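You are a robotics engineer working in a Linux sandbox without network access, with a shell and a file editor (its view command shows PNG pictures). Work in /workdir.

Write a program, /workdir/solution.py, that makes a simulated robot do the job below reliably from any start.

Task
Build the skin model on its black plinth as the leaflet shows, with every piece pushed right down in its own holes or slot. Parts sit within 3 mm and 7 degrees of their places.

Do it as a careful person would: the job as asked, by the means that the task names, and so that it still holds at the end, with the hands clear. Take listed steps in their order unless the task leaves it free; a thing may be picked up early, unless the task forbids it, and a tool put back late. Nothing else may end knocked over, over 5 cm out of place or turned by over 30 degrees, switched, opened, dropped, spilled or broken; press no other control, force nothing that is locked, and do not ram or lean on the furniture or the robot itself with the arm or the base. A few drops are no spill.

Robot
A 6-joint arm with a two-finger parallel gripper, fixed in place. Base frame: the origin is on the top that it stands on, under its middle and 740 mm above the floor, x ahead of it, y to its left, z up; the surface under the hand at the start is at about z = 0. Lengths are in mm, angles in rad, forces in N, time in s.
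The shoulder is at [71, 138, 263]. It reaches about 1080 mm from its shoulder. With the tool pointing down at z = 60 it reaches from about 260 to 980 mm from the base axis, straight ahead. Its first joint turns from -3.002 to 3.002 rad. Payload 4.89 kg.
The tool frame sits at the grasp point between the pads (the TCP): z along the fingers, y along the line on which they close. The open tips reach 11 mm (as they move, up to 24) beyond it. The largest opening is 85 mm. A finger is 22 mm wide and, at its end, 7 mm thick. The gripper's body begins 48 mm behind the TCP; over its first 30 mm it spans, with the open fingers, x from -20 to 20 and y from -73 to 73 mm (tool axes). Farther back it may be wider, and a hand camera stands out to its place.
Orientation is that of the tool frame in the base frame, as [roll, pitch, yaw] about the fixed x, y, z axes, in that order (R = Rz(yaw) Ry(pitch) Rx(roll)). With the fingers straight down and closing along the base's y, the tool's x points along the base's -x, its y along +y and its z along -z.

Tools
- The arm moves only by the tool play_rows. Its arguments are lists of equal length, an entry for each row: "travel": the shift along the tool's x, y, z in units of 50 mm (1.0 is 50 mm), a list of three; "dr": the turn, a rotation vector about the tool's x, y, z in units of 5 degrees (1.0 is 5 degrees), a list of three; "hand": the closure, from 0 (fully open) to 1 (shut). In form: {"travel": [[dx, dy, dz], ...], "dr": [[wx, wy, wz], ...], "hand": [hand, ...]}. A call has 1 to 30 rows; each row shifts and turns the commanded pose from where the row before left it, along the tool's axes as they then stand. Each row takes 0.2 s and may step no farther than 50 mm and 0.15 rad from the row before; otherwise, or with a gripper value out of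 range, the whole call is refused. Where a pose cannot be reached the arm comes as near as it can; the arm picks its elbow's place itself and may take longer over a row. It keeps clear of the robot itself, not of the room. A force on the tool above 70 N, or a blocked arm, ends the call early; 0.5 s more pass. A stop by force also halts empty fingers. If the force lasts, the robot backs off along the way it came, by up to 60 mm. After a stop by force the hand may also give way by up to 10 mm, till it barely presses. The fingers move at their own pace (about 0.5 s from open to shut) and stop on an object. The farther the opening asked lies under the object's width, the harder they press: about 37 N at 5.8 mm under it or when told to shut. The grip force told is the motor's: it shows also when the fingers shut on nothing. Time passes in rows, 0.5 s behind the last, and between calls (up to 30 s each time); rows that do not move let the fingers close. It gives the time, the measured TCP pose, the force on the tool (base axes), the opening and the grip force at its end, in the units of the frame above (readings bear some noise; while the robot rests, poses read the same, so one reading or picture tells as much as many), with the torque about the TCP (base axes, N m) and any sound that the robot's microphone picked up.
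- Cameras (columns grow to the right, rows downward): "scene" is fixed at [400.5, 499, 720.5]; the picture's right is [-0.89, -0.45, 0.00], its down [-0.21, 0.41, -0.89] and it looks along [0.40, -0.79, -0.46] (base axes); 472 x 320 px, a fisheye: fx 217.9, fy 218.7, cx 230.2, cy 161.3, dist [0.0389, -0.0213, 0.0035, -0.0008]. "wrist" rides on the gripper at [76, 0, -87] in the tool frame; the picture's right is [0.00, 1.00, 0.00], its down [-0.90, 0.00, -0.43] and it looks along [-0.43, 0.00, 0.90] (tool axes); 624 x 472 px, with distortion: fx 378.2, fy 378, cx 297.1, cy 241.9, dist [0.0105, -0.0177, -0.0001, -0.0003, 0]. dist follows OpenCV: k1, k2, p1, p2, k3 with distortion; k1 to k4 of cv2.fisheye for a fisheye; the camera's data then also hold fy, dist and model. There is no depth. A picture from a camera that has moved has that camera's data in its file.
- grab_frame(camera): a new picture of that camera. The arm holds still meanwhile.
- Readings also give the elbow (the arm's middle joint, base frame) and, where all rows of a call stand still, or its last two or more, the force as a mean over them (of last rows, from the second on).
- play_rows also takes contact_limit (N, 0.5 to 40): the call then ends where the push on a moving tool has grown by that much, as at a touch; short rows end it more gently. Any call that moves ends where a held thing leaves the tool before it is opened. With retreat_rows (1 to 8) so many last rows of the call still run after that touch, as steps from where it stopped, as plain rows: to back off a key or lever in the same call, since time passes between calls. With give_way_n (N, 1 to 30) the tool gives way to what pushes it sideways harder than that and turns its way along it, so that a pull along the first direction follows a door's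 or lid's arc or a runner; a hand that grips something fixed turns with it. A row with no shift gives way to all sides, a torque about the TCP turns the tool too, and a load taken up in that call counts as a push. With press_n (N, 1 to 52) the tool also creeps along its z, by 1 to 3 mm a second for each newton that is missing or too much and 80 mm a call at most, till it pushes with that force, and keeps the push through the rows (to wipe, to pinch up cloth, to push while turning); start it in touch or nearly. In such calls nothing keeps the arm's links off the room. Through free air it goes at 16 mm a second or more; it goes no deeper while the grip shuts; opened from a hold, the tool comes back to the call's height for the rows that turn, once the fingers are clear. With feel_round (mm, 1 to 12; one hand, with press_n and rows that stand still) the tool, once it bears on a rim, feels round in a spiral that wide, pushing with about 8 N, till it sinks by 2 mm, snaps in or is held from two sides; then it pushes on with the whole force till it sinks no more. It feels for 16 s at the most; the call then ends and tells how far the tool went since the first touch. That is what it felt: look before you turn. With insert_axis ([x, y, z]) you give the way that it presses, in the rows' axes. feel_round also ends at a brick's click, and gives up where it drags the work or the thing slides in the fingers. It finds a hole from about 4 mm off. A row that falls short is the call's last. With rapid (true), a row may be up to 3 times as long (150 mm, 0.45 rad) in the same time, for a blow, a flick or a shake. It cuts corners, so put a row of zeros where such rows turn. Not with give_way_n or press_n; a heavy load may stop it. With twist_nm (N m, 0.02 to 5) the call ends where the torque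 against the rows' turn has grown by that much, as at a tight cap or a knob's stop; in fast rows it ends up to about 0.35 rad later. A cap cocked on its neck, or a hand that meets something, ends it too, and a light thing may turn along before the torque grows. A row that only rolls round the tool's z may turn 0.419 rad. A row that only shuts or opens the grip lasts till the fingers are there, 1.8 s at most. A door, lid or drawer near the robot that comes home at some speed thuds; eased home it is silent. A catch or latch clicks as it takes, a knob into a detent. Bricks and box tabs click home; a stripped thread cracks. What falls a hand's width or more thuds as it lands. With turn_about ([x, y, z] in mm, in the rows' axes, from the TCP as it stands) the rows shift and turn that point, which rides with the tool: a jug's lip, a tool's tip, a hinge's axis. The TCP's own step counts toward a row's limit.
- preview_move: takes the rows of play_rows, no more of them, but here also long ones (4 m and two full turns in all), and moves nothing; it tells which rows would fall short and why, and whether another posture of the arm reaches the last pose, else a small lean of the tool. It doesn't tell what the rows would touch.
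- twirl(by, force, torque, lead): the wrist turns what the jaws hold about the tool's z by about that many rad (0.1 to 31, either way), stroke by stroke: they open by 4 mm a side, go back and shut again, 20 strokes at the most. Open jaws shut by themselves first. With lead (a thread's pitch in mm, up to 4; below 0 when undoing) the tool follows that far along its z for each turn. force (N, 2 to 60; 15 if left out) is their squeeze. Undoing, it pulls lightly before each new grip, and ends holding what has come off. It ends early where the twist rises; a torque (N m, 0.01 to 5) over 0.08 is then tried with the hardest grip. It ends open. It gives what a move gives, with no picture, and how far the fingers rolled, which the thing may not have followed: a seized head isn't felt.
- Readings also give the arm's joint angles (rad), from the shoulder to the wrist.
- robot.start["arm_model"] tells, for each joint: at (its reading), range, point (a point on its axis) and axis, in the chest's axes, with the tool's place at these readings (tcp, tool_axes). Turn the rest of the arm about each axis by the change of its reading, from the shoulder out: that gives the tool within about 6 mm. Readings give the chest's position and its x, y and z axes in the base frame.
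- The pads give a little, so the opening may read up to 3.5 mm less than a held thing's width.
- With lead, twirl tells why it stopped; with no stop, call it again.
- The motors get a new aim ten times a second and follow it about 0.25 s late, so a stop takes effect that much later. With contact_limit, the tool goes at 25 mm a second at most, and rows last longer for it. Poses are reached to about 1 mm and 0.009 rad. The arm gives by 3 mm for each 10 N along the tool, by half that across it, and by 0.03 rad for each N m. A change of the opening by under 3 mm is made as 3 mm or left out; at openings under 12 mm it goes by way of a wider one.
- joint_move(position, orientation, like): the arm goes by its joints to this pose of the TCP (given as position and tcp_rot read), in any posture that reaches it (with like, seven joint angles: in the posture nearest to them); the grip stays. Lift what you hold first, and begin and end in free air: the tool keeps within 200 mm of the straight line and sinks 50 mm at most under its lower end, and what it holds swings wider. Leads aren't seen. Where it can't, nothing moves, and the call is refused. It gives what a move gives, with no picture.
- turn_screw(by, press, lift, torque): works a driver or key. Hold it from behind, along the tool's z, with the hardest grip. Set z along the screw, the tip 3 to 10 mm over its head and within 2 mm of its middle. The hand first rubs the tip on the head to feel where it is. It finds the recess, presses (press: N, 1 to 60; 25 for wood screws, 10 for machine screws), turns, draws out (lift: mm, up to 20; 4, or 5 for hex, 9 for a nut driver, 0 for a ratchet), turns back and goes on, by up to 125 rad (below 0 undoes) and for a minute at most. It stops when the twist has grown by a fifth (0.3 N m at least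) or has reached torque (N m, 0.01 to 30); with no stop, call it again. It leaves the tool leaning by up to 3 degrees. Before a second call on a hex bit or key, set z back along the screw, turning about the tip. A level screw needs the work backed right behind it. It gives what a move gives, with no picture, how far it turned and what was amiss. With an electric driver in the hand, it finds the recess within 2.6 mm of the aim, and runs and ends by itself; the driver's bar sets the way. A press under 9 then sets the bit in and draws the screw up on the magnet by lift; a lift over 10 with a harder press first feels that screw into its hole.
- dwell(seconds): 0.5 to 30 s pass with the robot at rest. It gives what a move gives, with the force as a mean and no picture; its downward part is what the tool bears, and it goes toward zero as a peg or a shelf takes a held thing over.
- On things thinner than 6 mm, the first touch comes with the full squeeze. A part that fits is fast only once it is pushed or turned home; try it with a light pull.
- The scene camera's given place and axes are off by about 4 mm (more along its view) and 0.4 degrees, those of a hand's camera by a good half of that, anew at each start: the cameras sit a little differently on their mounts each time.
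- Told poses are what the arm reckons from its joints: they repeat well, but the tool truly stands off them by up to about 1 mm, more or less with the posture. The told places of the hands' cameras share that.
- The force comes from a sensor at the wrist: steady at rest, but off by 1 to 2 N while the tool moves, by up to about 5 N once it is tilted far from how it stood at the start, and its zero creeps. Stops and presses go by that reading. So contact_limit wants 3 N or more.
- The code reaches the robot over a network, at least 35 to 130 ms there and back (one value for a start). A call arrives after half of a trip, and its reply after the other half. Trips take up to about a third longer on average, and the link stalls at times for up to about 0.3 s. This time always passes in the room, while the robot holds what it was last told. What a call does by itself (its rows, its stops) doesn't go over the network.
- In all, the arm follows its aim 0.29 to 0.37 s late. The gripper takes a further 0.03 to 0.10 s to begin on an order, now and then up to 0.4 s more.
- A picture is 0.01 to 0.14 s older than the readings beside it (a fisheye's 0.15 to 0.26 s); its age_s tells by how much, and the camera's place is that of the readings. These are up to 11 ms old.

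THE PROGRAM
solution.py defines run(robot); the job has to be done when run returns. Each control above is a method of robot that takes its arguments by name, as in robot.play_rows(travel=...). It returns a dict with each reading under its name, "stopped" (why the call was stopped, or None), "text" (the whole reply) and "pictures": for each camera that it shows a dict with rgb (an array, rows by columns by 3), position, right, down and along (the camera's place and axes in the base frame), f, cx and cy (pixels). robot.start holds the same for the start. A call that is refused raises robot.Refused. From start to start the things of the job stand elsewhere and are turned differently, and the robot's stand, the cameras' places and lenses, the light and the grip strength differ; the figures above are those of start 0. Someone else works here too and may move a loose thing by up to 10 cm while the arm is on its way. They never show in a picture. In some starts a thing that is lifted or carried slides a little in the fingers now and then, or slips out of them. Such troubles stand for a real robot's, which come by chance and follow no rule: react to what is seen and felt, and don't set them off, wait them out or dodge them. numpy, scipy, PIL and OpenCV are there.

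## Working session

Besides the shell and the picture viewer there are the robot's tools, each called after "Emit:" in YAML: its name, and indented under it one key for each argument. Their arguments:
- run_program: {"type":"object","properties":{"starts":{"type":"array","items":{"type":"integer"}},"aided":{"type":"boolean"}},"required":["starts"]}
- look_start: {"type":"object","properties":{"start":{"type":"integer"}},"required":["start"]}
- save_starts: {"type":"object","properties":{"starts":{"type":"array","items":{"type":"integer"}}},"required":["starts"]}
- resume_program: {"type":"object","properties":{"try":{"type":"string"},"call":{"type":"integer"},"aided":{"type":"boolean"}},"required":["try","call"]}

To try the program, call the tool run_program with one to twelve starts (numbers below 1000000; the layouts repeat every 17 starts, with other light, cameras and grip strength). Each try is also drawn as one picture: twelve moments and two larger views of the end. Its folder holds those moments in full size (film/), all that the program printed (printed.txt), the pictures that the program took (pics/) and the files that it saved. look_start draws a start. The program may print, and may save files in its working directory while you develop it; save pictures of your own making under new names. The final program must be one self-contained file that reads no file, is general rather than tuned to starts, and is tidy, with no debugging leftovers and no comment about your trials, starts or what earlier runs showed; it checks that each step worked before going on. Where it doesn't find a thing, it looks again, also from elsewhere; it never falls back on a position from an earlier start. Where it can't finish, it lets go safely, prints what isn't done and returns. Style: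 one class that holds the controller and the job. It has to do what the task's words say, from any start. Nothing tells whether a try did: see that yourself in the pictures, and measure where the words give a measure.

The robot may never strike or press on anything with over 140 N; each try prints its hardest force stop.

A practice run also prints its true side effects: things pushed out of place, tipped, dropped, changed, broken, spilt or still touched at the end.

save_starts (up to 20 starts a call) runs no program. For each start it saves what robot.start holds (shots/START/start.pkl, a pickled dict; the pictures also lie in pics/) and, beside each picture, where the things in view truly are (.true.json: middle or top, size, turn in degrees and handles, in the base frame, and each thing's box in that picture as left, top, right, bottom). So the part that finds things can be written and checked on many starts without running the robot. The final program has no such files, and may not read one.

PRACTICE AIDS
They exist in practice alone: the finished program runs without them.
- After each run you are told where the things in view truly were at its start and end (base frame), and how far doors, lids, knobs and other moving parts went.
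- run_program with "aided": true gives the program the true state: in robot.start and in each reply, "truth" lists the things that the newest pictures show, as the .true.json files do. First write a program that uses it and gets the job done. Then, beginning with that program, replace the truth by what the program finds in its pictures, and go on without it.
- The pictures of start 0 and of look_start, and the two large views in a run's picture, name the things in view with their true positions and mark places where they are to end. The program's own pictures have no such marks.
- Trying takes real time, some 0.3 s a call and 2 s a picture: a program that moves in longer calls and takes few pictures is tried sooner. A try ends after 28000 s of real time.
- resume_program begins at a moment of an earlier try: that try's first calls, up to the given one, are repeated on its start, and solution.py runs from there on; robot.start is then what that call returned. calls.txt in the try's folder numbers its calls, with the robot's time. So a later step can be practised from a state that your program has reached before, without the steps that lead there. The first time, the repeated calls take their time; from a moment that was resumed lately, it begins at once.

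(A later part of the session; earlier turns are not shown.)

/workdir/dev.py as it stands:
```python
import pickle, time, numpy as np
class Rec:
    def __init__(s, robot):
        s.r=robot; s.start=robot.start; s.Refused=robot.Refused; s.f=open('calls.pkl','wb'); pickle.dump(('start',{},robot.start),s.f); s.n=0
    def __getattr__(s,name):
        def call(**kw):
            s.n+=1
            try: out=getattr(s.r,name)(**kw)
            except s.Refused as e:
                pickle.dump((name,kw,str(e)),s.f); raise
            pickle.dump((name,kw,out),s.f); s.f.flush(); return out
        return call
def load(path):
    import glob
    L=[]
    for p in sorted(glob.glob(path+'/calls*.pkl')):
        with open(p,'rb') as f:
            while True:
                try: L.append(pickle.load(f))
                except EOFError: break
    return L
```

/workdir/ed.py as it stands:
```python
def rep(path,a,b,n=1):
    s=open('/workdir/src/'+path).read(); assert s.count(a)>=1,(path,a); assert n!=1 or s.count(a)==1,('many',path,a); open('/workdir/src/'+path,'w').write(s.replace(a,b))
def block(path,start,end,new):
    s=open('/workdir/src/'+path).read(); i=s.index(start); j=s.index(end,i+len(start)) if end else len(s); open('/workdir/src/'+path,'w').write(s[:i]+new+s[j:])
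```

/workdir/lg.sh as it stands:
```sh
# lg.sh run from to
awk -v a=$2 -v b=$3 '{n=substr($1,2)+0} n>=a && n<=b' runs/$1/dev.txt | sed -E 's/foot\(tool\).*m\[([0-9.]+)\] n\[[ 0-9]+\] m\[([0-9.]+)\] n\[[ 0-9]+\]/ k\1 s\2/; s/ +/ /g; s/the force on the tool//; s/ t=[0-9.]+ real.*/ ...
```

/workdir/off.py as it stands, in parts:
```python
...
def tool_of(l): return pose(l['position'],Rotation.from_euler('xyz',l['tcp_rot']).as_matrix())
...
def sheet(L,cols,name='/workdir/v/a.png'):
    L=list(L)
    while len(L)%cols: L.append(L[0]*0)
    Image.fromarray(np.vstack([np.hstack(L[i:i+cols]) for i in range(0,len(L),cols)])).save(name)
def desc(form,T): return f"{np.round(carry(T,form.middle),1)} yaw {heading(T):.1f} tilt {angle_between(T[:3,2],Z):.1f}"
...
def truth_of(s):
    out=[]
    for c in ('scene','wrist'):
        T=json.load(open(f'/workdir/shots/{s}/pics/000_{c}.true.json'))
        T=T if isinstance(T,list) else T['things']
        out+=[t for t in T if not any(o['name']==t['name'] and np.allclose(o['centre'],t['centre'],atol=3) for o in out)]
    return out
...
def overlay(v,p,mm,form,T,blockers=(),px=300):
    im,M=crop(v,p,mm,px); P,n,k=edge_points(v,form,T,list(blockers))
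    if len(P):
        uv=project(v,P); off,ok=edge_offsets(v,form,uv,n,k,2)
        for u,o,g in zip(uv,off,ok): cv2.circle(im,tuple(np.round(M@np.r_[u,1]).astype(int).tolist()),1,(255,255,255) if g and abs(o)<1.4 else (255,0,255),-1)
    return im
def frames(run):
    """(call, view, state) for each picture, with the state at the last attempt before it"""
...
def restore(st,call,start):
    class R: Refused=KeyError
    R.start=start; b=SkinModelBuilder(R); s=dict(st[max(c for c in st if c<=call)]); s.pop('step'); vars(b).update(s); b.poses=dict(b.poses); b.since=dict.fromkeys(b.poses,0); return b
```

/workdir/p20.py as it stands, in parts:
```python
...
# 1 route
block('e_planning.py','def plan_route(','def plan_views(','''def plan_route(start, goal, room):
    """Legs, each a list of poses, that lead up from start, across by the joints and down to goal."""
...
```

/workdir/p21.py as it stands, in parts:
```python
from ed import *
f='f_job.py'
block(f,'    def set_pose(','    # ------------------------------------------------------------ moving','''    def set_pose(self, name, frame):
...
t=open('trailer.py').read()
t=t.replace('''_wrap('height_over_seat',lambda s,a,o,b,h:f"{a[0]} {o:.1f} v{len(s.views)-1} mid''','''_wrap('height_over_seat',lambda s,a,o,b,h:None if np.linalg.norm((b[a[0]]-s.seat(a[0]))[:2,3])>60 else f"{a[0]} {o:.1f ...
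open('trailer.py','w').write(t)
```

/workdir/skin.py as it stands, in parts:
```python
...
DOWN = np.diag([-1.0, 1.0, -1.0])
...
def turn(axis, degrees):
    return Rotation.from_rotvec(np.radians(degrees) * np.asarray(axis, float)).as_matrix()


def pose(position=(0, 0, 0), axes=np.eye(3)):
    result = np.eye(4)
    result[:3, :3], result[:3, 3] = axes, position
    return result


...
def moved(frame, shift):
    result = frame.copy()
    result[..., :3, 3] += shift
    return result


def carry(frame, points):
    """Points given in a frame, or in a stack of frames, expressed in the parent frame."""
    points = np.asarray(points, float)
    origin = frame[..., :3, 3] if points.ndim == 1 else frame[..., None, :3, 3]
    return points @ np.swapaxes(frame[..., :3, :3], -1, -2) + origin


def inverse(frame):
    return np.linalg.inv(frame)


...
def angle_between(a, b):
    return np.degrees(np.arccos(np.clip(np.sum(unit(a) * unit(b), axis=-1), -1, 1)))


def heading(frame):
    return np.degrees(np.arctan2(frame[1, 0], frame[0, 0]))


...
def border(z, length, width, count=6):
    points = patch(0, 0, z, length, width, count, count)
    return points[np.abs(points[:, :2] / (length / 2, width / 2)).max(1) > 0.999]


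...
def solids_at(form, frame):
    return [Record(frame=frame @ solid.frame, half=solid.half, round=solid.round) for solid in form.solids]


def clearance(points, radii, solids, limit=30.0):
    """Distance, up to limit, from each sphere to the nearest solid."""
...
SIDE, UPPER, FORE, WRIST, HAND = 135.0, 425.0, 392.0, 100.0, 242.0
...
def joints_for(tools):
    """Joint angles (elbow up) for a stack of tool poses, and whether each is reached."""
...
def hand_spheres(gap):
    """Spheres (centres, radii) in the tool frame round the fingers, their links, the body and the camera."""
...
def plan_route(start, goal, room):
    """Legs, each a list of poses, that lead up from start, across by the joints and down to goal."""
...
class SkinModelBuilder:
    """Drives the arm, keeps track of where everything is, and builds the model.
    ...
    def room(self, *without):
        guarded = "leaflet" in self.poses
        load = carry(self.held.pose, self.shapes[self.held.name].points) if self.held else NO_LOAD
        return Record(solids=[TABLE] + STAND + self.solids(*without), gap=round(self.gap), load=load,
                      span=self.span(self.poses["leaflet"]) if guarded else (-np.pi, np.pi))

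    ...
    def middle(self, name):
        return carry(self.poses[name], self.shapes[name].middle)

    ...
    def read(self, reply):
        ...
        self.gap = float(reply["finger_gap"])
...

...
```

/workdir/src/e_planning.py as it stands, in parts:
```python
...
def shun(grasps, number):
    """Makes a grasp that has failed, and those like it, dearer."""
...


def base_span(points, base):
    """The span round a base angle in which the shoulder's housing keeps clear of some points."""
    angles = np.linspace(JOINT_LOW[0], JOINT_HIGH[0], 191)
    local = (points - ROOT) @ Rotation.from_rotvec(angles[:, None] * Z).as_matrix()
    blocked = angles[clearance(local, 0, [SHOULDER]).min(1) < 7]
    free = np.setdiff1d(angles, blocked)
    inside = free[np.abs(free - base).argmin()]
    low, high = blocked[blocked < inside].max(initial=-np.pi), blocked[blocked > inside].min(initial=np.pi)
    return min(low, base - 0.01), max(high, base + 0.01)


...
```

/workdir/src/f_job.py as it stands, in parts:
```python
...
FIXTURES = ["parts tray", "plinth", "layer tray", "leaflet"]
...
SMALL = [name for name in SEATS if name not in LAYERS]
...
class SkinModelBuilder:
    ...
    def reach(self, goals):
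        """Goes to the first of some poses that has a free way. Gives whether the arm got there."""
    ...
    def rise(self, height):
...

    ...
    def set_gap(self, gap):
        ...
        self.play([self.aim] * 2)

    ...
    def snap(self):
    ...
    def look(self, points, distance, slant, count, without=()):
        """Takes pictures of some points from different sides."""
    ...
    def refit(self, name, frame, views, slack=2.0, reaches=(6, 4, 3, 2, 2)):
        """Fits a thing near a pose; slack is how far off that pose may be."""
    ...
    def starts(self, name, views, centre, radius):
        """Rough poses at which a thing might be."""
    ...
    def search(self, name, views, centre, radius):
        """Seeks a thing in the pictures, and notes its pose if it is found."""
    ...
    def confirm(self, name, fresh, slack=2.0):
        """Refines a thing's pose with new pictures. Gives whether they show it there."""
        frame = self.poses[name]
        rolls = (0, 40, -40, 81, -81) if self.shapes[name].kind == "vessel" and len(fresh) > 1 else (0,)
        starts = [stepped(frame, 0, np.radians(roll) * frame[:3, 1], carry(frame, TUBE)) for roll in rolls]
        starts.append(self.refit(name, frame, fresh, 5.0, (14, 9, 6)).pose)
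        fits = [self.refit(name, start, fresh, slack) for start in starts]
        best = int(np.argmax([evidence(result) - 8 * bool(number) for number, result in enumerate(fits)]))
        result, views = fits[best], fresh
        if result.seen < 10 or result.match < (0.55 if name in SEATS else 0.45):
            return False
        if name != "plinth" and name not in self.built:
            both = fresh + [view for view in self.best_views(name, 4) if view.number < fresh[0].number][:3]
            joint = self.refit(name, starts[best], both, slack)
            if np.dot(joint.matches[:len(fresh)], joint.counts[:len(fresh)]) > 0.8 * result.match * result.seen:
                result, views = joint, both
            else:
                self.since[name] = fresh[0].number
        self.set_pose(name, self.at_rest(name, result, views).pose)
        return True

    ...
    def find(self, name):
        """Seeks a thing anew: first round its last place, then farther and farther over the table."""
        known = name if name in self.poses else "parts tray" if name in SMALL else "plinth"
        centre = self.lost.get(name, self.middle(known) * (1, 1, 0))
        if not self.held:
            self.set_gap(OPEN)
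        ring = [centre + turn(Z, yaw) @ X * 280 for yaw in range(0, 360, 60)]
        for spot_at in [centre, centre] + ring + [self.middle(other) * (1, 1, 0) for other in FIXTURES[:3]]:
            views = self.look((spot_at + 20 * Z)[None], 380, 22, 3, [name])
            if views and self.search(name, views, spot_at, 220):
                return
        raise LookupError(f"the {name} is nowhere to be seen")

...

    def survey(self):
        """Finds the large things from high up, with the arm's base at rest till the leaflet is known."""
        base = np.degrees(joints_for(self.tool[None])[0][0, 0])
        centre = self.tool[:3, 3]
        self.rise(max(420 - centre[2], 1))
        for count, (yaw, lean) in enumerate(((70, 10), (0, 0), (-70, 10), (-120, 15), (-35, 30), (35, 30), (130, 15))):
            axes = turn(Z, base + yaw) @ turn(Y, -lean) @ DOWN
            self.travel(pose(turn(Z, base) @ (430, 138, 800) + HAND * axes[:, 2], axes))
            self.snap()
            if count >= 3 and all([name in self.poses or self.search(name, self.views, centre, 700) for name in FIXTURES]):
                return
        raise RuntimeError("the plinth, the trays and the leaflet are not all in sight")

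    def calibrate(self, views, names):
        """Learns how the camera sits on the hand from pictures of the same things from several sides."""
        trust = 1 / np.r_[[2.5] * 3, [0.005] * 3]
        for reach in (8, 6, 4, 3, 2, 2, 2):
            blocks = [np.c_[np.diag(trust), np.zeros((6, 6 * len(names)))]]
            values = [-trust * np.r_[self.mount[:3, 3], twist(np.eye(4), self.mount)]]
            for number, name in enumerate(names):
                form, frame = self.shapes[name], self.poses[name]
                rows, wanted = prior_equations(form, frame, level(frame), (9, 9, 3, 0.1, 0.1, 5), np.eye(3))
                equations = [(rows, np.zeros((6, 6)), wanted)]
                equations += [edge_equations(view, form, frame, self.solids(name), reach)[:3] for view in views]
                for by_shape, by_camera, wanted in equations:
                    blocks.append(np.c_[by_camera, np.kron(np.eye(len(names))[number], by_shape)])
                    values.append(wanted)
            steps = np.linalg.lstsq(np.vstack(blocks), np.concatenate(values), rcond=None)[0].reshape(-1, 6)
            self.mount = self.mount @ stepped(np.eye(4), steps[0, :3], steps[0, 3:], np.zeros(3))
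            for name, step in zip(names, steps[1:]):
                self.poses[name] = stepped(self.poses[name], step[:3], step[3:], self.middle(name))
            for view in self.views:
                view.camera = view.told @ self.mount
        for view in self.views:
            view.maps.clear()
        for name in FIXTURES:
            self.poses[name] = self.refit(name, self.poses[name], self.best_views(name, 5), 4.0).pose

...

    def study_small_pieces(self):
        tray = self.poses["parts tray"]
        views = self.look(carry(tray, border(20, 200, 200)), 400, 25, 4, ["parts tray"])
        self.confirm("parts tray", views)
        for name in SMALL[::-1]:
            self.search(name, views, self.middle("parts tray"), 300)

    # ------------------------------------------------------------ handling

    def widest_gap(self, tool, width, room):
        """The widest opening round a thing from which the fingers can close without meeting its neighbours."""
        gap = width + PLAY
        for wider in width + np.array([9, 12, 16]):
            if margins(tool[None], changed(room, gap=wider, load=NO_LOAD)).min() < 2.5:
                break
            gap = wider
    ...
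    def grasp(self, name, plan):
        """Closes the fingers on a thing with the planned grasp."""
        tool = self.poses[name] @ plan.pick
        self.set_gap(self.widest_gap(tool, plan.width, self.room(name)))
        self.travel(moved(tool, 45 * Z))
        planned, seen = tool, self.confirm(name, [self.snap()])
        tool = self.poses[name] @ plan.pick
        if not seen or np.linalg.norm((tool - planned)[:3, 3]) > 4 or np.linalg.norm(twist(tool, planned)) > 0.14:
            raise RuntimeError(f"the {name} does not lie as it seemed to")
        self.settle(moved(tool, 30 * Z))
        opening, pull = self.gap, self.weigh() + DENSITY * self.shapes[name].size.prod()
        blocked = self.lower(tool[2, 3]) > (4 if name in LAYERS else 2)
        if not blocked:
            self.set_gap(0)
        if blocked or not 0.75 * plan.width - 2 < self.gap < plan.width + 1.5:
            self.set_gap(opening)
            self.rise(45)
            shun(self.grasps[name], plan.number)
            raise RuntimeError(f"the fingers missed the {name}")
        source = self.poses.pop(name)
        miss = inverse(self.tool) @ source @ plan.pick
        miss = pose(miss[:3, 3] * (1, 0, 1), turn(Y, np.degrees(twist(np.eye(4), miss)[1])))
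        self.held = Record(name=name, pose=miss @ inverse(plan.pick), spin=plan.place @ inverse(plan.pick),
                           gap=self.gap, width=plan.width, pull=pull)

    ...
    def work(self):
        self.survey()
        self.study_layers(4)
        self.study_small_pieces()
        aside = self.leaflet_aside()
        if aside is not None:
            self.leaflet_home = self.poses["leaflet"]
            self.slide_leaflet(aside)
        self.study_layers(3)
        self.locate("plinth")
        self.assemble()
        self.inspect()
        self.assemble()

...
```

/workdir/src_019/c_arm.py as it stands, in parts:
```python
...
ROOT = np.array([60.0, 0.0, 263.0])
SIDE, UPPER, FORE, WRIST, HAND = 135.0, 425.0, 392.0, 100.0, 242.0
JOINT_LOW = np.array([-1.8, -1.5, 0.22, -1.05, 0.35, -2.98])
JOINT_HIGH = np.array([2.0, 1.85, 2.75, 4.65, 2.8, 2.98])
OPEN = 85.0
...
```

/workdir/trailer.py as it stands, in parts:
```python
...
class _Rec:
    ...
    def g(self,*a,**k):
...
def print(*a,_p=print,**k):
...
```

```bash
cd /workdir && cat > t48.py <<'EOF'
from off import *
for s in (50,45):
    L=dev.load(f'runs/020_start{s}')
    class R: start=L[0][2]; Refused=KeyError
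    b=SkinModelBuilder(R); print(R.start['position'],R.start['tcp_rot'],R.start['joint angles'])
    base = np.degrees(joints_for(b.tool[None])[0][0, 0]); b.read(L[1][2]); b.aim=b.tool
    print(L[1][2]['text'][:600])
    for yaw,lean in ((70, 10), (0, 0), (-70, 10), (-120, 15), (-35, 30), (35, 30), (130, 15)):
        axes = turn(Z, base + yaw) @ turn(Y, -lean) @ DOWN; g=pose(turn(Z, base) @ (430, 138, 800) + HAND * axes[:, 2], axes)
        print(joints_for(g[None]), plan_route(b.aim,g,b.room()) is not None)
EOF
python3 t48.py; sh lg.sh 020_start34 120 150 170;
```

```text
[99.5, -476.4, 282.9] [-3.141, 0.0, -3.14] [-1.773, 0.005, 0.0, 1.995, 2.0, 1.571, -1.775]
time_s: 4.1
position: [99.7, -475.9, 419.9]
tcp_rot: [-3.141, 0.0, -3.14]
contact_force: [0.0, -0.1, -0.4]
moment: [0.02, 0.01, -0.01]
finger_gap: 85.0
gripper_force: 0.0
joint angles: [-1.772, -0.077, 0.0, 1.71, 1.634, 1.571, -1.775]
elbow: [73.0, 31.0, 687.0]
joints allow a turn about the tool's z of: [4.712, -1.222]
chest position: [0.0, 0.1, 263.0]
chest axes: [[1.0, 0.0, 0.0], [0.0, 1.0, 0.0], [0.0, 0.0, 1.0]]
(array([[-1.9 , -0.11,  1.4 ,  1.32,  1.4 , -1.35]]), array([False])) False
(array([[-1.9 , -0.11,  1.38,  1.27,  1.57, -0.13]]), array([False])) False
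(array([[-1.9 , -0.11,  1.41,  1.38,  1.73,  1.09]]), array([False])) False
(array([[-1.9 , -0.1 ,  1.35,  1.14,  1.81,  1.98]]), array([False])) False
(array([[-1.9 , -0.11,  1.5 ,  1.87,  1.81,  0.43]]), array([False])) False
(array([[-1.9 , -0.11,  1.49,  1.78,  1.23, -0.67]]), array([False])) False
(array([[-1.9 , -0.09,  1.31,  1.03,  1.39, -2.41]]), array([False])) False
[111.3, -549.7, 261.7] [3.142, 0.0, -3.142] [-1.723, 0.201, 0.0, 1.834, 2.035, 1.571, -1.723]
time_s: 4.5
position: [111.5, -549.0, 419.9]
tcp_rot: [3.142, 0.0, -3.142]
contact_force: [0.2, -0.6, -0.6]
moment: [0.1, 0.05, -0.01]
finger_gap: 85.1
gripper_force: 0.0
joint angles: [-1.723, 0.103, 0.0, 1.529, 1.632, 1.571, -1.723]
elbow: [60.0, -44.0, 686.0]
joints allow a turn about the tool's z of: [4.712, -1.222]
chest position: [-0.1, -0.0, 263.2]
chest axes: [[1.0, 0.0, 0.0], [0.0, 1.0, 0.0], [0.0, 0.0, 1.0]]
(array([[-1.85, -0.12,  1.4 ,  1.32,  1.4 , -1.35]]), array([False])) False
(array([[-1.85, -0.12,  1.39,  1.27,  1.57, -0.13]]), array([False])) False
(array([[-1.85, -0.12,  1.42,  1.38,  1.73,  1.09]]), array([False])) False
(array([[-1.85, -0.11,  1.36,  1.14,  1.81,  1.98]]), array([False])) False
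(array([[-1.85, -0.12,  1.51,  1.87,  1.8 ,  0.42]]), array([False])) False
(array([[-1.85, -0.12,  1.5 ,  1.78,  1.23, -0.67]]), array([False])) False
(array([[-1.85, -0.1 ,  1.32,  1.03,  1.39, -2.42]]), array([False])) False
[120] confirm epidermis layer True v35 [ 416.7 -296.4 10.7] yaw 44.8 tilt 0.0 d[ 0.06 -0.08 0.09] r[-0. -0. 0.02] m[0.79 0.83 0.85 0.86] n[212 117 175 173] 
[121] settle [-0.22 0.29 0.03] [-0.08 -0.2 0.13] 
[123] lower left 0.9 F [-1. -0.1 2.8] 
[124] grasp epidermis layer gap 55.9 lean 10 cost 2.9 tool [ 1.7 0. 22.3] yaw 180.0 tilt 170.0 (11s)
[126] weigh -0.10 over 0.02 
[128] weigh 0.52 over 0.64 
[129] rows {} z 172.9 F [-0.4, -0.4, 0.3] gap 0.0 | row 13: the held thing left the tool; t [153.1 273.1 130.8]
[129] PRINT Trouble: the epidermis layer slipped out of the fingers.
[136] search epidermis layer True [530.4 -74.6 6.6] yaw 23.1 tilt 0.0 best 0.98 (4s)
[140] confirm epidermis layer True v40 [530.6 -74.5 6.8] yaw 23.1 tilt 0.0 d[0.2 0.03 0.13] r[0. 0. 0.02] m[0.91 0.96 0.98 0.97] n[152 154 150 148] 
[140] read_print d[0.2 0.03 0.13] r[0. 0. 0.02] (8s)
[144] confirm epidermis layer True v42 [530.5 -74.5 6.7] yaw 23.1 tilt 0.0 d[-0.04 0.03 -0.08] r[ 0. 0. -0.02] m[0.85 0.93 0.89 0.96] n[175 174 152 154] 
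[147] confirm epidermis layer True v43 [530.3 -74.6 6.4] yaw 23.0 tilt 0.0 d[-0.21 0.01 -0.28] r[-0. -0. -0.02] m[0.86 0.88 0.89 0.84] n[210 174 174 152] 
[149] settle [ 0.04 0.16 -0.17] [ 0.06 0.09 -0.27] 
```

```bash
cd /workdir && sh lg.sh 020_start49 196 205 200;  sh lg.sh 020_start49 232 362 170 | grep -v "settle\|weigh"
```

```text
[197] confirm vein True v48 [896.2 283.5 14.9] yaw 154.3 tilt 0.0 d[ 0.32 -0.05 -0.21] r[ 0. 0. -0.11] m[0.96 0.93 0.98 0.98] n[61 78 38 44] 
[200] confirm vein True v49 [894.9 284.2 14.9] yaw 154.3 tilt 12.6 d[ 4.55 -0.28 0.32] r[ -0.86 -12.56 -0.13] m[0.98 0.96 0.93 0.98] n[63 61 78 38] 
[200] PRINT Trouble: the vein does not lie as it seemed to.
[204] confirm vein True v51 [896.2 283.4 14.8] yaw 154.5 tilt 0.0 d[-4.58 0.32 0.54] r[ 0.87 12.56 0.26] m[0.97 0.97 0.98] n[58 84 63] 
[236] confirm mole False v57 [845.7 113.7 12.7] yaw -132.8 tilt 90.0 d[ 0. 0. -0.] r[-0. -0. -0.] m[0. 0.03] n[32 31] 
[243] search mole True [803.4 79.7 12.8] yaw -149.2 tilt 90.0 best 0.88 
[247] confirm mole True v62 [803.2 79.4 13.3] yaw -149.8 tilt 90.0 d[ 0.55 0.31 -0.18] r[-0.18 -0.6 -0.01] m[0.78 0.81 0.74 0.89] n[33 32 22 24] 
[251] confirm mole True v63 [803.4 79.6 13. ] yaw -151.1 tilt 90.0 d[-0.1 -0.21 0.07] r[-0.36 -1.2 -0.02] m[0.95 0.76 0.77 0.78] n[53 32 33 22] 
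[254] rows {'contact_limit': 5.0} z 38.0 F [-0.3, -1.6, 1.2] gap 23.1 | row 8:  changed by [ -0.1 0.2 -24.4]
[254] lower left 5.3 F [-0.3 -1.6 1.2] 
[256] PRINT Trouble: the fingers missed the mole.
[260] confirm mole True v65 [803.6 79.6 13.1] yaw -151.0 tilt 90.0 d[-0.14 0.08 -0.11] r[ 0.04 0.13 -0. ] m[0.92 0.98 0.95 0.7 0.81] n[33 33 53 32 33] 
[264] confirm mole True v66 [803.6 79.5 13.4] yaw -150.9 tilt 90.0 d[ 0.13 0.27 -0.08] r[0.01 0.05 0. ] m[0.66 0.95 0.73 0.94] n[48 53 32 33] 
[267] rows {'contact_limit': 5.0} z 38.1 F [0.0, -1.0, 2.3] gap 23.1 | row 8:  changed by [ -0.3 -0.1 -24.4]
[267] lower left 5.0 F [ 0. -1. 2.3] 
[269] PRINT Trouble: the fingers missed the mole.
[273] confirm mole True v68 [803.5 79.3 13.6] yaw -151.1 tilt 90.0 d[ 0.21 0.15 -0.11] r[-0.05 -0.16 -0. ] m[0.86 0.72 0.67 0.93 0.76] n[32 32 48 53 32] 
[277] confirm mole True v69 [803.6 79.4 13.6] yaw -151.1 tilt 90.0 d[-0.08 0.1 0.06] r[ 0.01 0.02 -0. ] m[0.65 0.67 0.95 0.73] n[48 48 53 32] 
[280] rows {'contact_limit': 5.0} z 37.7 F [-0.5, -1.2, 1.4] gap 23.1 | row 8:  changed by [ 0.6 0.3 -25. ]
[280] lower left 4.3 F [-0.5 -1.2 1.4] 
[282] PRINT Trouble: the fingers missed the mole.
[286] confirm mole True v71 [803.6 79.4 13.6] yaw -151.1 tilt 90.0 d[ 0.01 -0.06 -0.05] r[-0.01 -0.02 -0. ] m[0.89 0.72 0.65 0.67 0.94] n[32 32 48 48 53] 
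[290] confirm mole True v72 [803.6 79.5 13.7] yaw -151.0 tilt 90.0 d[-0.02 0.16 0.1 ] r[ 0.01 0.04 -0. ] m[0.96 0.65 0.66 0.96] n[53 48 48 53] 
[296] rows {'contact_limit': 5.0} z 37.0 F [0.3, -1.3, 1.6] gap 23.1 | row 8:  changed by [ 0.5 0.4 -26.4]
[296] lower left 3.5 F [ 0.3 -1.3 1.6] 
[298] PRINT Trouble: the fingers missed the mole.
[302] confirm mole True v74 [803.6 79.5 13.7] yaw -151.0 tilt 90.0 d[-0.03 -0.06 -0.01] r[ 0.02 0.08 -0. ] m[0.81 0.96 0.65 0.66 0.95] n[33 33 48 48 53] 
[306] confirm mole True v75 [803.6 79.5 13.8] yaw -151.1 tilt 90.0 d[0.08 0.08 0.04] r[-0.05 -0.15 -0. ] m[0.68 0.65 0.66 0.96] n[48 48 48 53] 
[310] rows {'contact_limit': 5.0} z 35.5 F [-0.1, -1.5, 2.0] gap 23.1 | row 8:  changed by [ 0.8 0.9 -27.8]
[310] lower left 2.0 F [-0.1 -1.5 2. ] 
[312] PRINT Trouble: the fingers missed the mole.
[316] confirm mole True v77 [803.6 79.2 13.5] yaw -151.1 tilt 90.0 d[ 0.01 -0.27 -0.29] r[ 0.01 0.03 -0. ] m[0.89 0.81 0.64 0.67 0.68] n[32 32 48 48 47] 
[320] confirm mole True v78 [803.6 79.3 13.6] yaw -151.0 tilt 90.0 d[-0.06 0.15 0.1 ] r[ 0.03 0.1 -0. ] m[0.95 0.65 0.67 0.68] n[53 48 48 47] 
[323] lower left 1.7 F [0.7 0.4 4.9] 
[324] grasp mole gap 16.4 lean 30 cost 27.6 tool [ 5.1 19.1 29.9] yaw 75.0 tilt 120.0 (16s)
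[331] check_hold mole ERR [0.7 0.8 1.6] tilt 0/2 -> ERR [0.7 0.8 1.6] tilt 0/2 v79 gap 16.4 k 0.81 s 0.81 
[331] confirm epidermis layer False v79 [575.3 71. 94.9] yaw -91.3 tilt 0.2 d[0. 0. 0.] r[ 0. -0. -0.] m[0.] n[0] 
[335] confirm plinth True v81 [552.7 -6.1 49.3] yaw -92.0 tilt 0.0 d[-0.32 -0.75 0.24] r[ 0.03 -0.05 -0.71] m[0.93 0.95] n[232 187] 
[338] check_hold mole ERR [0.6 1.1 1.5] tilt 0/2 -> ERR [0.6 1.1 1.5] tilt 0/2 v82 gap 16.4 k 0.80 s 0.80 
[338] confirm epidermis layer False v82 [575.5 71.1 95.1] yaw -92.0 tilt 0.2 d[0. 0. 0.] r[-0. -0. 0.] m[0.] n[0] 
[341] rows {'contact_limit': 6.0} z 133.4 F [0.0, 0.1, 1.3] gap 16.4 | row 4:  changed by [ 0.4 -0.2 -3.4]
[341] lower left 9.7 F [0. 0.1 1.3] (4s)
[342] rows {'press_n': 12, 'feel_round': 4} z 132.2 F [-2.5, -0.3, 7.7] gap 16.4 | [-0.8 4.2 -1.2]
[349] check_hold mole ERR [0.5 0.7 0.3] tilt 0/5 -> ERR [0.5 0.7 0.3] tilt 0/5 v83 gap 16.4 k 0.80 s 0.81 
[349] confirm epidermis layer False v83 [575.5 71.1 95.1] yaw -92.0 tilt 0.2 d[0. 0. 0.] r[-0. -0. 0.] m[0.] n[0] 
[353] confirm plinth True v85 [552.5 -6. 49.5] yaw -92.0 tilt 0.0 d[-0.11 -0.21 0.2 ] r[-0. -0. -0.03] m[0.92 0.96] n[231 190] 
[356] check_hold mole ERR [1. 0.5 0.9] tilt 0/5 -> ERR [1. 0.5 0.9] tilt 0/5 v86 gap 16.4 k 0.78 s 0.78 
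[356] confirm epidermis layer False v86 [575.3 71.2 95.3] yaw -92.0 tilt 0.2 d[0. 0. 0.] r[0. 0. 0.] m[0.] n[0] 
[359] rows {'contact_limit': 6.0} z 132.2 F [0.3, 0.2, 0.7] gap 16.4 | row 4:  changed by [ 0. -0.1 -4.4]
[359] lower left 8.3 F [0.3 0.2 0.7] (4s)
[360] rows {'press_n': 12, 'feel_round': 4} z 123.9 F [1.3, 0.0, 4.0] gap 16.4 | row 5: it sank and bears again, or is h [ 1.1 2. -8.3]
[362] rows {'press_n': 8} z 123.8 F [-0.9, -0.3, 7.8] gap 16.4 | [ 0. 0.2 -1. ]
```

```bash
cd /workdir && rm -f v/a.png && cat > t49.py <<'EOF'
from off import *
V,st,s0=frames('020_start49'); L=dev.load('runs/020_start49'); b=restore(st,257,s0)
out=[]
for k in (63,64,65,78):
    v=V[k]; out.append(overlay(v,b.middle('mole'),110,b.shapes['parts tray'],b.poses['parts tray'],px=400))
T=tool_of(L[254][2]); c,r=hand_spheres(23); P=carry(T,c)
print(carry(inverse(b.poses['parts tray']),b.middle('mole')), angle_between(T[:3,2],-Z))
for n in b.poses:
    d=clearance(P,r,solids_at(b.shapes[n],b.poses[n])); 
    if d.min()<8: print(n,d.min(),carry(inverse(b.poses['parts tray']),P[d.argmin()]),c[d.argmin()])
print([ (t['name'],t['centre'],t.get('turn')) for t in V[63].truth if 'tray' in t['name'] or 'mole' in t['name']], b.middle('parts tray'),heading(b.poses['parts tray']))
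sheet(out,2)
EOF
python3 t49.py
```

```text
[-52.29 -83.75  12.38] 30.03960621198399
parts tray 6.3678693771362305 [-31.82 -75.21  11.37] [-10.   -17.5   23.58]
sweat gland 2.077322006225586 [-70.05 -81.46  22.52] [10.   17.5  23.58]
mole 2.733783721923828 [-37.8  -77.88  14.03] [ -5.   -12.5   23.58]
[('model mole', [803.0, 80.0, 13.0], None), ('model parts tray', [778.0, 177.0, 18.0], None)] [779.41 175.37  18.63] 46.067003134788756
```

View /workdir/v/a.png

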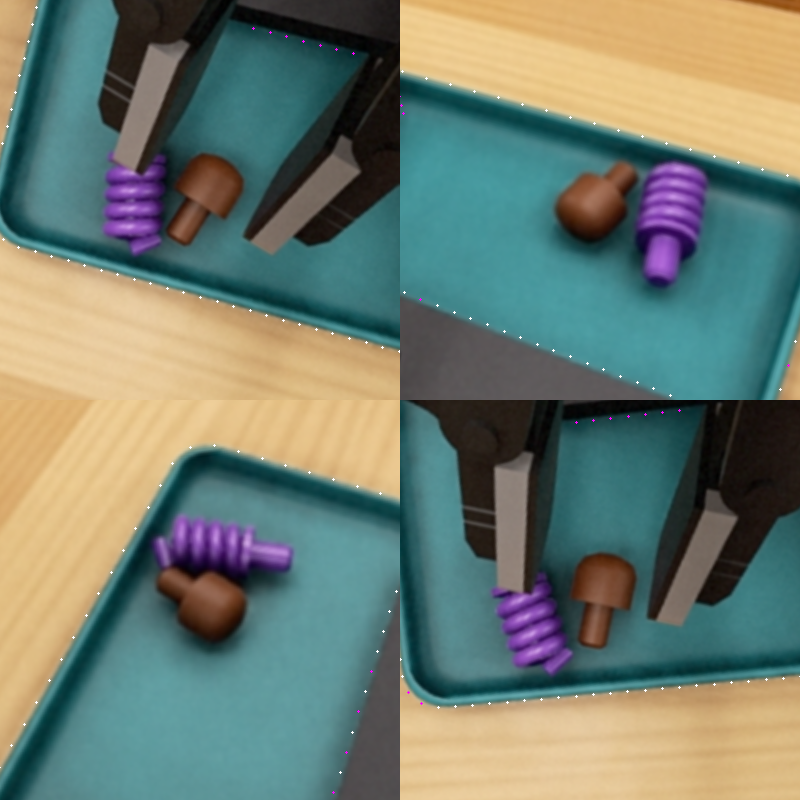

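```bash
cd /workdir && cat > t49.py <<'EOF'
from off import *
V,st,s0=frames('020_start49')
for v in V:
    for t in v.truth:
        if 'sweat' in t['name'] and v.number in (8,9,10,11,56,57,58,59,60,63,64,78,101,102): print(v.number,v.call,t['centre'],t['tilt'],end=' | ')
b=restore(st,257,s0); print(desc(b.shapes['sweat gland'],b.poses['sweat gland']))
EOF
python3 t49.py; sh lg.sh 020_start49 433 450 170; sh lg.sh 020_start40 366 420 190 | grep -v "settle\|weigh"
```

```text
8 19 [787.0, 58.0, 23.0] 0 | 9 21 [787.0, 58.0, 23.0] 0 | 10 23 [787.0, 58.0, 23.0] 0 | 11 25 [787.0, 58.0, 23.0] 0 | 56 233 [789.0, 67.0, 13.0] 90 | 57 236 [789.0, 67.0, 13.0] 90 | 58 239 [789.0, 67.0, 13.0] 90 | 59 241 [789.0, 67.0, 13.0] 90 | 60 243 [789.0, 67.0, 13.0] 90 | 63 251 [789.0, 67.0, 13.0] 90 | 64 258 [789.0, 66.0, 12.0] 90 | 78 320 [788.0, 65.0, 12.0] 90 | 101 433 [788.0, 65.0, 13.0] 90 | 102 435 [788.0, 65.0, 13.0] 90 | [788.   57.3  24.2] yaw -59.2 tilt 0.0
[435] confirm sweat gland False v102 [788. 57.3 24.2] yaw -59.2 tilt 0.0 d[ 0. 0. -0.] r[-0. 0. 0.] m[0.65 0.35] n[36 39] 
[442] search sweat gland True [789.1 64. 12.7] yaw 58.7 tilt 90.0 best 0.74 
[446] confirm sweat gland True v107 [788.8 64.2 13. ] yaw 59.1 tilt 90.0 d[-0.2 0.37 -0.39] r[-0.01 0.36 0. ] m[0.56 0.73 0.75 0.7 ] n[56 56 31 30] 
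[450] confirm sweat gland True v108 [788.7 64.2 13.1] yaw 59.0 tilt 90.0 d[ 0.07 0.05 -0.05] r[ 0. -0.11 -0.01] m[0.84 0.56 0.74 0.74] n[50 56 56 31] 
[369] confirm sweat gland True v83 [531.4 6.1 95.6] yaw -73.3 tilt 0.0 d[-0.07 -0.17 -1.97] r[-0.01 -0.06 0. ] m[0.85 0.98] n[37 35] 
[369] confirm dermis layer True v83 [599.4 -22.9 68.4] yaw 166.3 tilt 0.0 d[ 0.08 -0.01 0.12] r[ 0. 0. -0.49] m[0.95 0.87] n[54 51] 
[369] height_over_seat sweat gland 0.0 v83 m [np.float64(0.93), np.float64(0.94), np.float64(0.94)] n 73 mid [0.4 0.8 0. ] ERR [-0.5 0.2 0.4] tilt 0/0
[373] confirm first hair True v85 [657.3 187.6 57.7] yaw 42.5 tilt 0.2 d[-0.75 0.3 1.44] r[0.24 0.47 0. ] m[0.93 0.93 0.81 0.89 0. ] n[49 45 76 72 0] 
[376] confirm first hair True v86 [661.4 193.8 38.5] yaw 42.3 tilt 7.2 d[ 1.08 -0.21 -18.75] r[-2.22 6.66 0. ] m[0.88 0.02 0.11 0. ] n[50 63 31 0] 
[376] PRINT Trouble: the first hair does not lie as it seemed to.
[380] confirm first hair False v88 [661.4 193.8 38.5] yaw 42.3 tilt 7.2 d[0. 0. 0.] r[-0. -0. 0.] m[0.8 0.25] n[49 35] 
[387] search first hair True [657.1 187.9 56.6] yaw 42.4 tilt 0.1 best 0.91 
[391] confirm first hair True v93 [657.3 187.7 57.3] yaw 42.4 tilt 0.1 d[ 0.03 -0.22 0.68] r[ 0.05 -0.02 0. ] m[0.82 0.92 0.94 0.76] n[40 48 35 31] 
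[395] confirm first hair True v94 [661.7 194.6 36.9] yaw 42.3 tilt 7.3 d[ 1.47 0.18 -20.03] r[-2.1 6.98 0. ] m[0.98 0. 0.3 0.03] n[48 37 16 28] 
[395] PRINT Trouble: the first hair does not lie as it seemed to.
[399] confirm first hair False v96 [661.7 194.6 36.9] yaw 42.3 tilt 7.3 d[ 0. -0. -0.] r[-0. 0. 0.] m[0.43 0.23] n[57 38] 
[406] search first hair True [657. 188.1 56.8] yaw 42.4 tilt 0.0 best 0.94 
[410] confirm first hair True v101 [657.3 187.8 57.1] yaw 42.4 tilt 0.0 d[-0.07 -0.44 0.3 ] r[-0.05 0.04 0. ] m[0.87 0.92 0.94 0.76] n[40 48 35 31] 
[414] confirm first hair True v102 [657.3 187.6 57.5] yaw 42.4 tilt 0.1 d[-0.13 -0.11 0.48] r[0.02 0.05 0. ] m[0.68 0.93 0.84 0.95] n[58 48 40 35] 
[417] lower left 0.2 F [-0.3 0.5 0.5] 
[418] grasp first hair gap 8.0 lean 0 cost 1.0 tool [ 0. 0. 84.8] yaw -165.0 tilt 180.0 (11s)
```

Emit:
save_starts:
  starts: [56,62,67,73,79,84,90,96,101,107,113,118,124,130,135,141,147,152,158,164]

```text
shots/56: start.pkl, pics/000_scene.true.json, pics/000_wrist.true.json
shots/62: start.pkl, pics/000_scene.true.json, pics/000_wrist.true.json
shots/67: start.pkl, pics/000_scene.true.json, pics/000_wrist.true.json
shots/73: start.pkl, pics/000_scene.true.json, pics/000_wrist.true.json
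shots/79: start.pkl, pics/000_scene.true.json, pics/000_wrist.true.json
shots/84: start.pkl, pics/000_scene.true.json, pics/000_wrist.true.json
shots/90: start.pkl, pics/000_scene.true.json, pics/000_wrist.true.json
shots/96: start.pkl, pics/000_scene.true.json, pics/000_wrist.true.json
shots/101: start.pkl, pics/000_scene.true.json, pics/000_wrist.true.json
shots/107: start.pkl, pics/000_scene.true.json, pics/000_wrist.true.json
shots/113: start.pkl, pics/000_scene.true.json, pics/000_wrist.true.json
shots/118: start.pkl, pics/000_scene.true.json, pics/000_wrist.true.json
shots/124: start.pkl, pics/000_scene.true.json, pics/000_wrist.true.json
shots/130: start.pkl, pics/000_scene.true.json, pics/000_wrist.true.json
shots/135: start.pkl, pics/000_scene.true.json, pics/000_wrist.true.json
shots/141: start.pkl, pics/000_scene.true.json, pics/000_wrist.true.json
shots/147: start.pkl, pics/000_scene.true.json, pics/000_wrist.true.json
shots/152: start.pkl, pics/000_scene.true.json, pics/000_wrist.true.json
shots/158: start.pkl, pics/000_scene.true.json, pics/000_wrist.true.json
shots/164: start.pkl, pics/000_scene.true.json, pics/000_wrist.true.json
```

Emit:
save_starts:
  starts: [51,52,53,54,55,57,58,59,60,61,63,64,65,66,68,69,70,71,72,74]

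```text
shots/51: start.pkl, pics/000_scene.true.json, pics/000_wrist.true.json
shots/52: start.pkl, pics/000_scene.true.json, pics/000_wrist.true.json
shots/53: start.pkl, pics/000_scene.true.json, pics/000_wrist.true.json
shots/54: start.pkl, pics/000_scene.true.json, pics/000_wrist.true.json
shots/55: start.pkl, pics/000_scene.true.json, pics/000_wrist.true.json
shots/57: start.pkl, pics/000_scene.true.json, pics/000_wrist.true.json
shots/58: start.pkl, pics/000_scene.true.json, pics/000_wrist.true.json
shots/59: start.pkl, pics/000_scene.true.json, pics/000_wrist.true.json
shots/60: start.pkl, pics/000_scene.true.json, pics/000_wrist.true.json
shots/61: start.pkl, pics/000_scene.true.json, pics/000_wrist.true.json
start 63: the simulator could not run this start; take another
shots/64: start.pkl, pics/000_scene.true.json, pics/000_wrist.true.json
shots/65: start.pkl, pics/000_scene.true.json, pics/000_wrist.true.json
shots/66: start.pkl, pics/000_scene.true.json, pics/000_wrist.true.json
shots/68: start.pkl, pics/000_scene.true.json, pics/000_wrist.true.json
shots/69: start.pkl, pics/000_scene.true.json, pics/000_wrist.true.json
shots/70: start.pkl, pics/000_scene.true.json, pics/000_wrist.true.json
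shots/71: start.pkl, pics/000_scene.true.json, pics/000_wrist.true.json
shots/72: start.pkl, pics/000_scene.true.json, pics/000_wrist.true.json
shots/74: start.pkl, pics/000_scene.true.json, pics/000_wrist.true.json
```

```bash
cd /workdir && cat > t48.py <<'EOF'
from off import *
import os
for s in sorted(map(int,os.listdir('shots')),key=lambda s:(s%17,s)):
    if s<17 and s not in(5,11,16): continue
    S=pickle.load(open(f'/workdir/shots/{s}/start.pkl','rb')); T={t['name']:t for t in truth_of(s)}
    g=lambda n: np.array(T[n]['centre'][:2]).astype(int) if n in T else None
    print(s%17,s,np.array(S['position']).astype(int),np.round(S['joint angles'],2)[[0,1,3,6]],'pl',g('skin model plinth'),'lf',g('skin model leaflet'))
EOF
python3 t48.py
```

```text
0 51 [617 204 352] [0.12 0.22 1.56 0.12] pl [616  31] lf None
0 68 [598 191 318] [0.1  0.2  1.69 0.1 ] pl [616  31] lf None
1 52 [614 227 353] [0.16 0.24 1.54 0.16] pl [532  10] lf None
1 69 [417 440 329] [0.65 0.18 1.68 0.65] pl [532  10] lf [322 219]
2 53 [469 -48 279] [-0.45 -0.16  2.15 -0.45] pl [611  13] lf [ 394 -215]
2 70 [338 406 311] [0.7  0.01 1.91 0.7 ] pl [611  13] lf None
3 54 [ 623 -172  336] [-0.53  0.22  1.6  -0.53] pl [561  -4] lf None
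3 71 [451  39 258] [-0.25 -0.18  2.24 -0.25] pl [561  -4] lf [390 218]
4 55 [ 482 -274  249] [-0.85  0.11  1.98 -0.85] pl [560 -40] lf None
4 72 [ 564 -304  301] [-0.77  0.25  1.66 -0.77] pl [560 -40] lf None
5 5 [ 447 -367  289] [-1.01  0.13  1.84 -1.01] pl [ 407 -438] lf None
5 56 [495  63 256] [-0.16 -0.06  2.13 -0.16] pl [ 407 -438] lf None
5 73 [ 315 -433  301] [-1.31  0.05  1.9  -1.31] pl [ 407 -438] lf None
5 90 [601  24 273] [-0.21  0.17  1.84 -0.21] pl [ 407 -438] lf None
5 107 [602  12 326] [-0.23  0.12  1.75 -0.23] pl [ 407 -438] lf None
5 124 [561  51 289] [-0.17  0.06  1.92 -0.17] pl [ 407 -438] lf None
5 141 [ 502 -136  306] [-0.59 -0.06  1.99 -0.59] pl [ 407 -438] lf None
5 158 [ 319 -297  258] [-1.2  -0.18  2.23 -1.2 ] pl [ 407 -438] lf None
6 57 [421 129 262] [-0.01 -0.22  2.25 -0.01] pl [567   5] lf [372 194]
6 74 [358 333 287] [ 0.54 -0.08  2.06  0.54] pl [567   5] lf [372 194]
7 58 [432 352 353] [0.49 0.03 1.78 0.49] pl [528 -39] lf [393 214]
8 59 [ 421 -261  353] [-0.93 -0.13  1.93 -0.93] pl [531  72] lf None
9 60 [465 266 295] [0.3  0.01 1.96 0.3 ] pl [610  30] lf [354 180]
10 61 [ 457 -368  262] [-1.    0.18  1.86 -1.  ] pl [573  -9] lf None
11 11 [ 293 -455  330] [-1.36  0.04  1.83 -1.36] pl [ 424 -437] lf [ 126 -472]
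11 62 [ 215 -562  278] [-1.53  0.26  1.72 -1.53] pl [ 424 -437] lf [ 126 -472]
11 79 [ 222 -521  255] [-1.52  0.2   1.86 -1.52] pl [ 424 -437] lf [ 126 -472]
11 96 [435  26 269] [-0.3  -0.25  2.25 -0.3 ] pl [ 424 -437] lf None
11 113 [ 411 -401  338] [-1.11  0.09  1.75 -1.11] pl [ 424 -437] lf [ 126 -472]
11 130 [ 342 -289  295] [-1.13 -0.2   2.14 -1.13] pl [ 424 -437] lf None
11 147 [ 252 -479  316] [-1.45  0.07  1.84 -1.45] pl [ 424 -437] lf [ 126 -472]
11 164 [ 310 -555  345] [-1.37  0.27  1.52 -1.37] pl [ 424 -437] lf [ 126 -472]
13 64 [613 234 352] [0.18 0.24 1.54 0.18] pl [576  17] lf None
14 65 [644 -50 433] [-0.32  0.19  1.4  -0.32] pl [573 -30] lf None
15 66 [618 192 353] [0.1  0.22 1.57 0.1 ] pl [552  -6] lf None
16 16 [ 576 -136  299] [-0.51  0.12  1.82 -0.51] pl [ 416 -421] lf None
16 67 [ 325 -421  276] [-1.28  0.06  1.96 -1.28] pl [ 416 -421] lf [ 128 -424]
16 84 [481 -76 346] [-0.5  -0.18  1.99 -0.5 ] pl [ 416 -421] lf None
16 101 [ 479 -224  314] [-0.78 -0.03  1.94 -0.78] pl [ 416 -421] lf None
16 118 [ 344 -496  300] [-1.29  0.21  1.71 -1.29] pl [ 416 -421] lf [ 128 -424]
16 135 [ 543 -152  271] [-0.57  0.09  1.94 -0.57] pl [ 416 -421] lf None
16 152 [ 597 -125  271] [-0.48  0.19  1.82 -0.48] pl [ 416 -421] lf None
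```

```bash
cd /workdir && cat > p22.py <<'EOF'
from ed import *
f='f_job.py'
rep('c_arm.py','JOINT_LOW = np.array([-1.8,','JOINT_LOW = np.array([-2.3,')
rep('e_planning.py','np.linspace(JOINT_LOW[0], JOINT_HIGH[0], 191)','np.arange(JOINT_LOW[0], JOINT_HIGH[0], 0.02)')
block(f,'    def survey(','    def calibrate(','''    def survey(self):
        """Finds the large things from high up; at first the arm's base rests, as the leaflet may be in its way."""
        base = np.degrees(joints_for(self.tool[None])[0][0, 0])
        self.rise(max(420 - self.tool[2, 3], 1))
        for swing in (0, 35, -35):
            facing = turn(Z, base + swing)
            for yaw, lean in ((130, 15), (70, 10), (35, 30), (0, 0), (-35, 30), (-70, 10), (-120, 15)):
                axes = facing @ turn(Z, yaw) @ turn(Y, -lean) @ DOWN
                if self.reach([pose(ROOT + facing @ (370, SIDE, 537) + HAND * axes[:, 2], axes)]):
                    self.snap()
            if all([name in self.poses or self.search(name, self.views, 200 * X, 850) for name in FIXTURES]):
                return
        raise RuntimeError("the plinth, the trays and the leaflet are not all in sight")

''')
rep(f,'''        starts.append(self.refit(name, frame, fresh, 5.0, (14, 9, 6)).pose)
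''','''        if name not in SMALL:
            starts.append(self.refit(name, frame, fresh, 5.0, (14, 9, 6)).pose)
''')
block(f,'    def study_small_pieces(','    # ------------------------------------------------------------ handling','''    def study_parts_tray(self):
        views = self.look(carry(self.poses["parts tray"], border(20, 200, 200)), 400, 25, 4, ["parts tray"])
        self.confirm("parts tray", views)
        for name in SMALL[::-1]:
            self.search(name, views, self.middle("parts tray"), 300)

    def study_neighbours(self, name):
        """Looks again at the loose pieces round one, as they may have been moved."""
        centre = self.middle(name)
        views = self.look(centre[None], 260, 30, 3, [name])
        for other in (LAYERS if name in LAYERS else SMALL) if views else ():
            if other not in self.built and not (other in self.poses and self.confirm(other, views)):
                self.search(other, views, centre, self.shapes[other].size.max() + 40)

''')
rep(f,'self.study_small_pieces()','self.study_parts_tray()')
rep(f,'''            shun(self.grasps[name], plan.number)
''','''            shun(self.grasps[name], plan.number)
            self.study_neighbours(name)
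''')
rep(f,'''        self.set_gap(OPEN)
        self.look(self.middle("plinth")[None], 400, 25, 1, ["plinth"] + self.built)''','''        self.set_gap(OPEN)
        if "plinth" in self.poses:
            self.look(self.middle("plinth")[None], 400, 25, 1, ["plinth"] + self.built)''')
EOF
python3 p22.py; cat > hook.py <<'EOF'
b.survey()
EOF
python3 mkhook.py hook.py
```

```text
1685 skin.py
```

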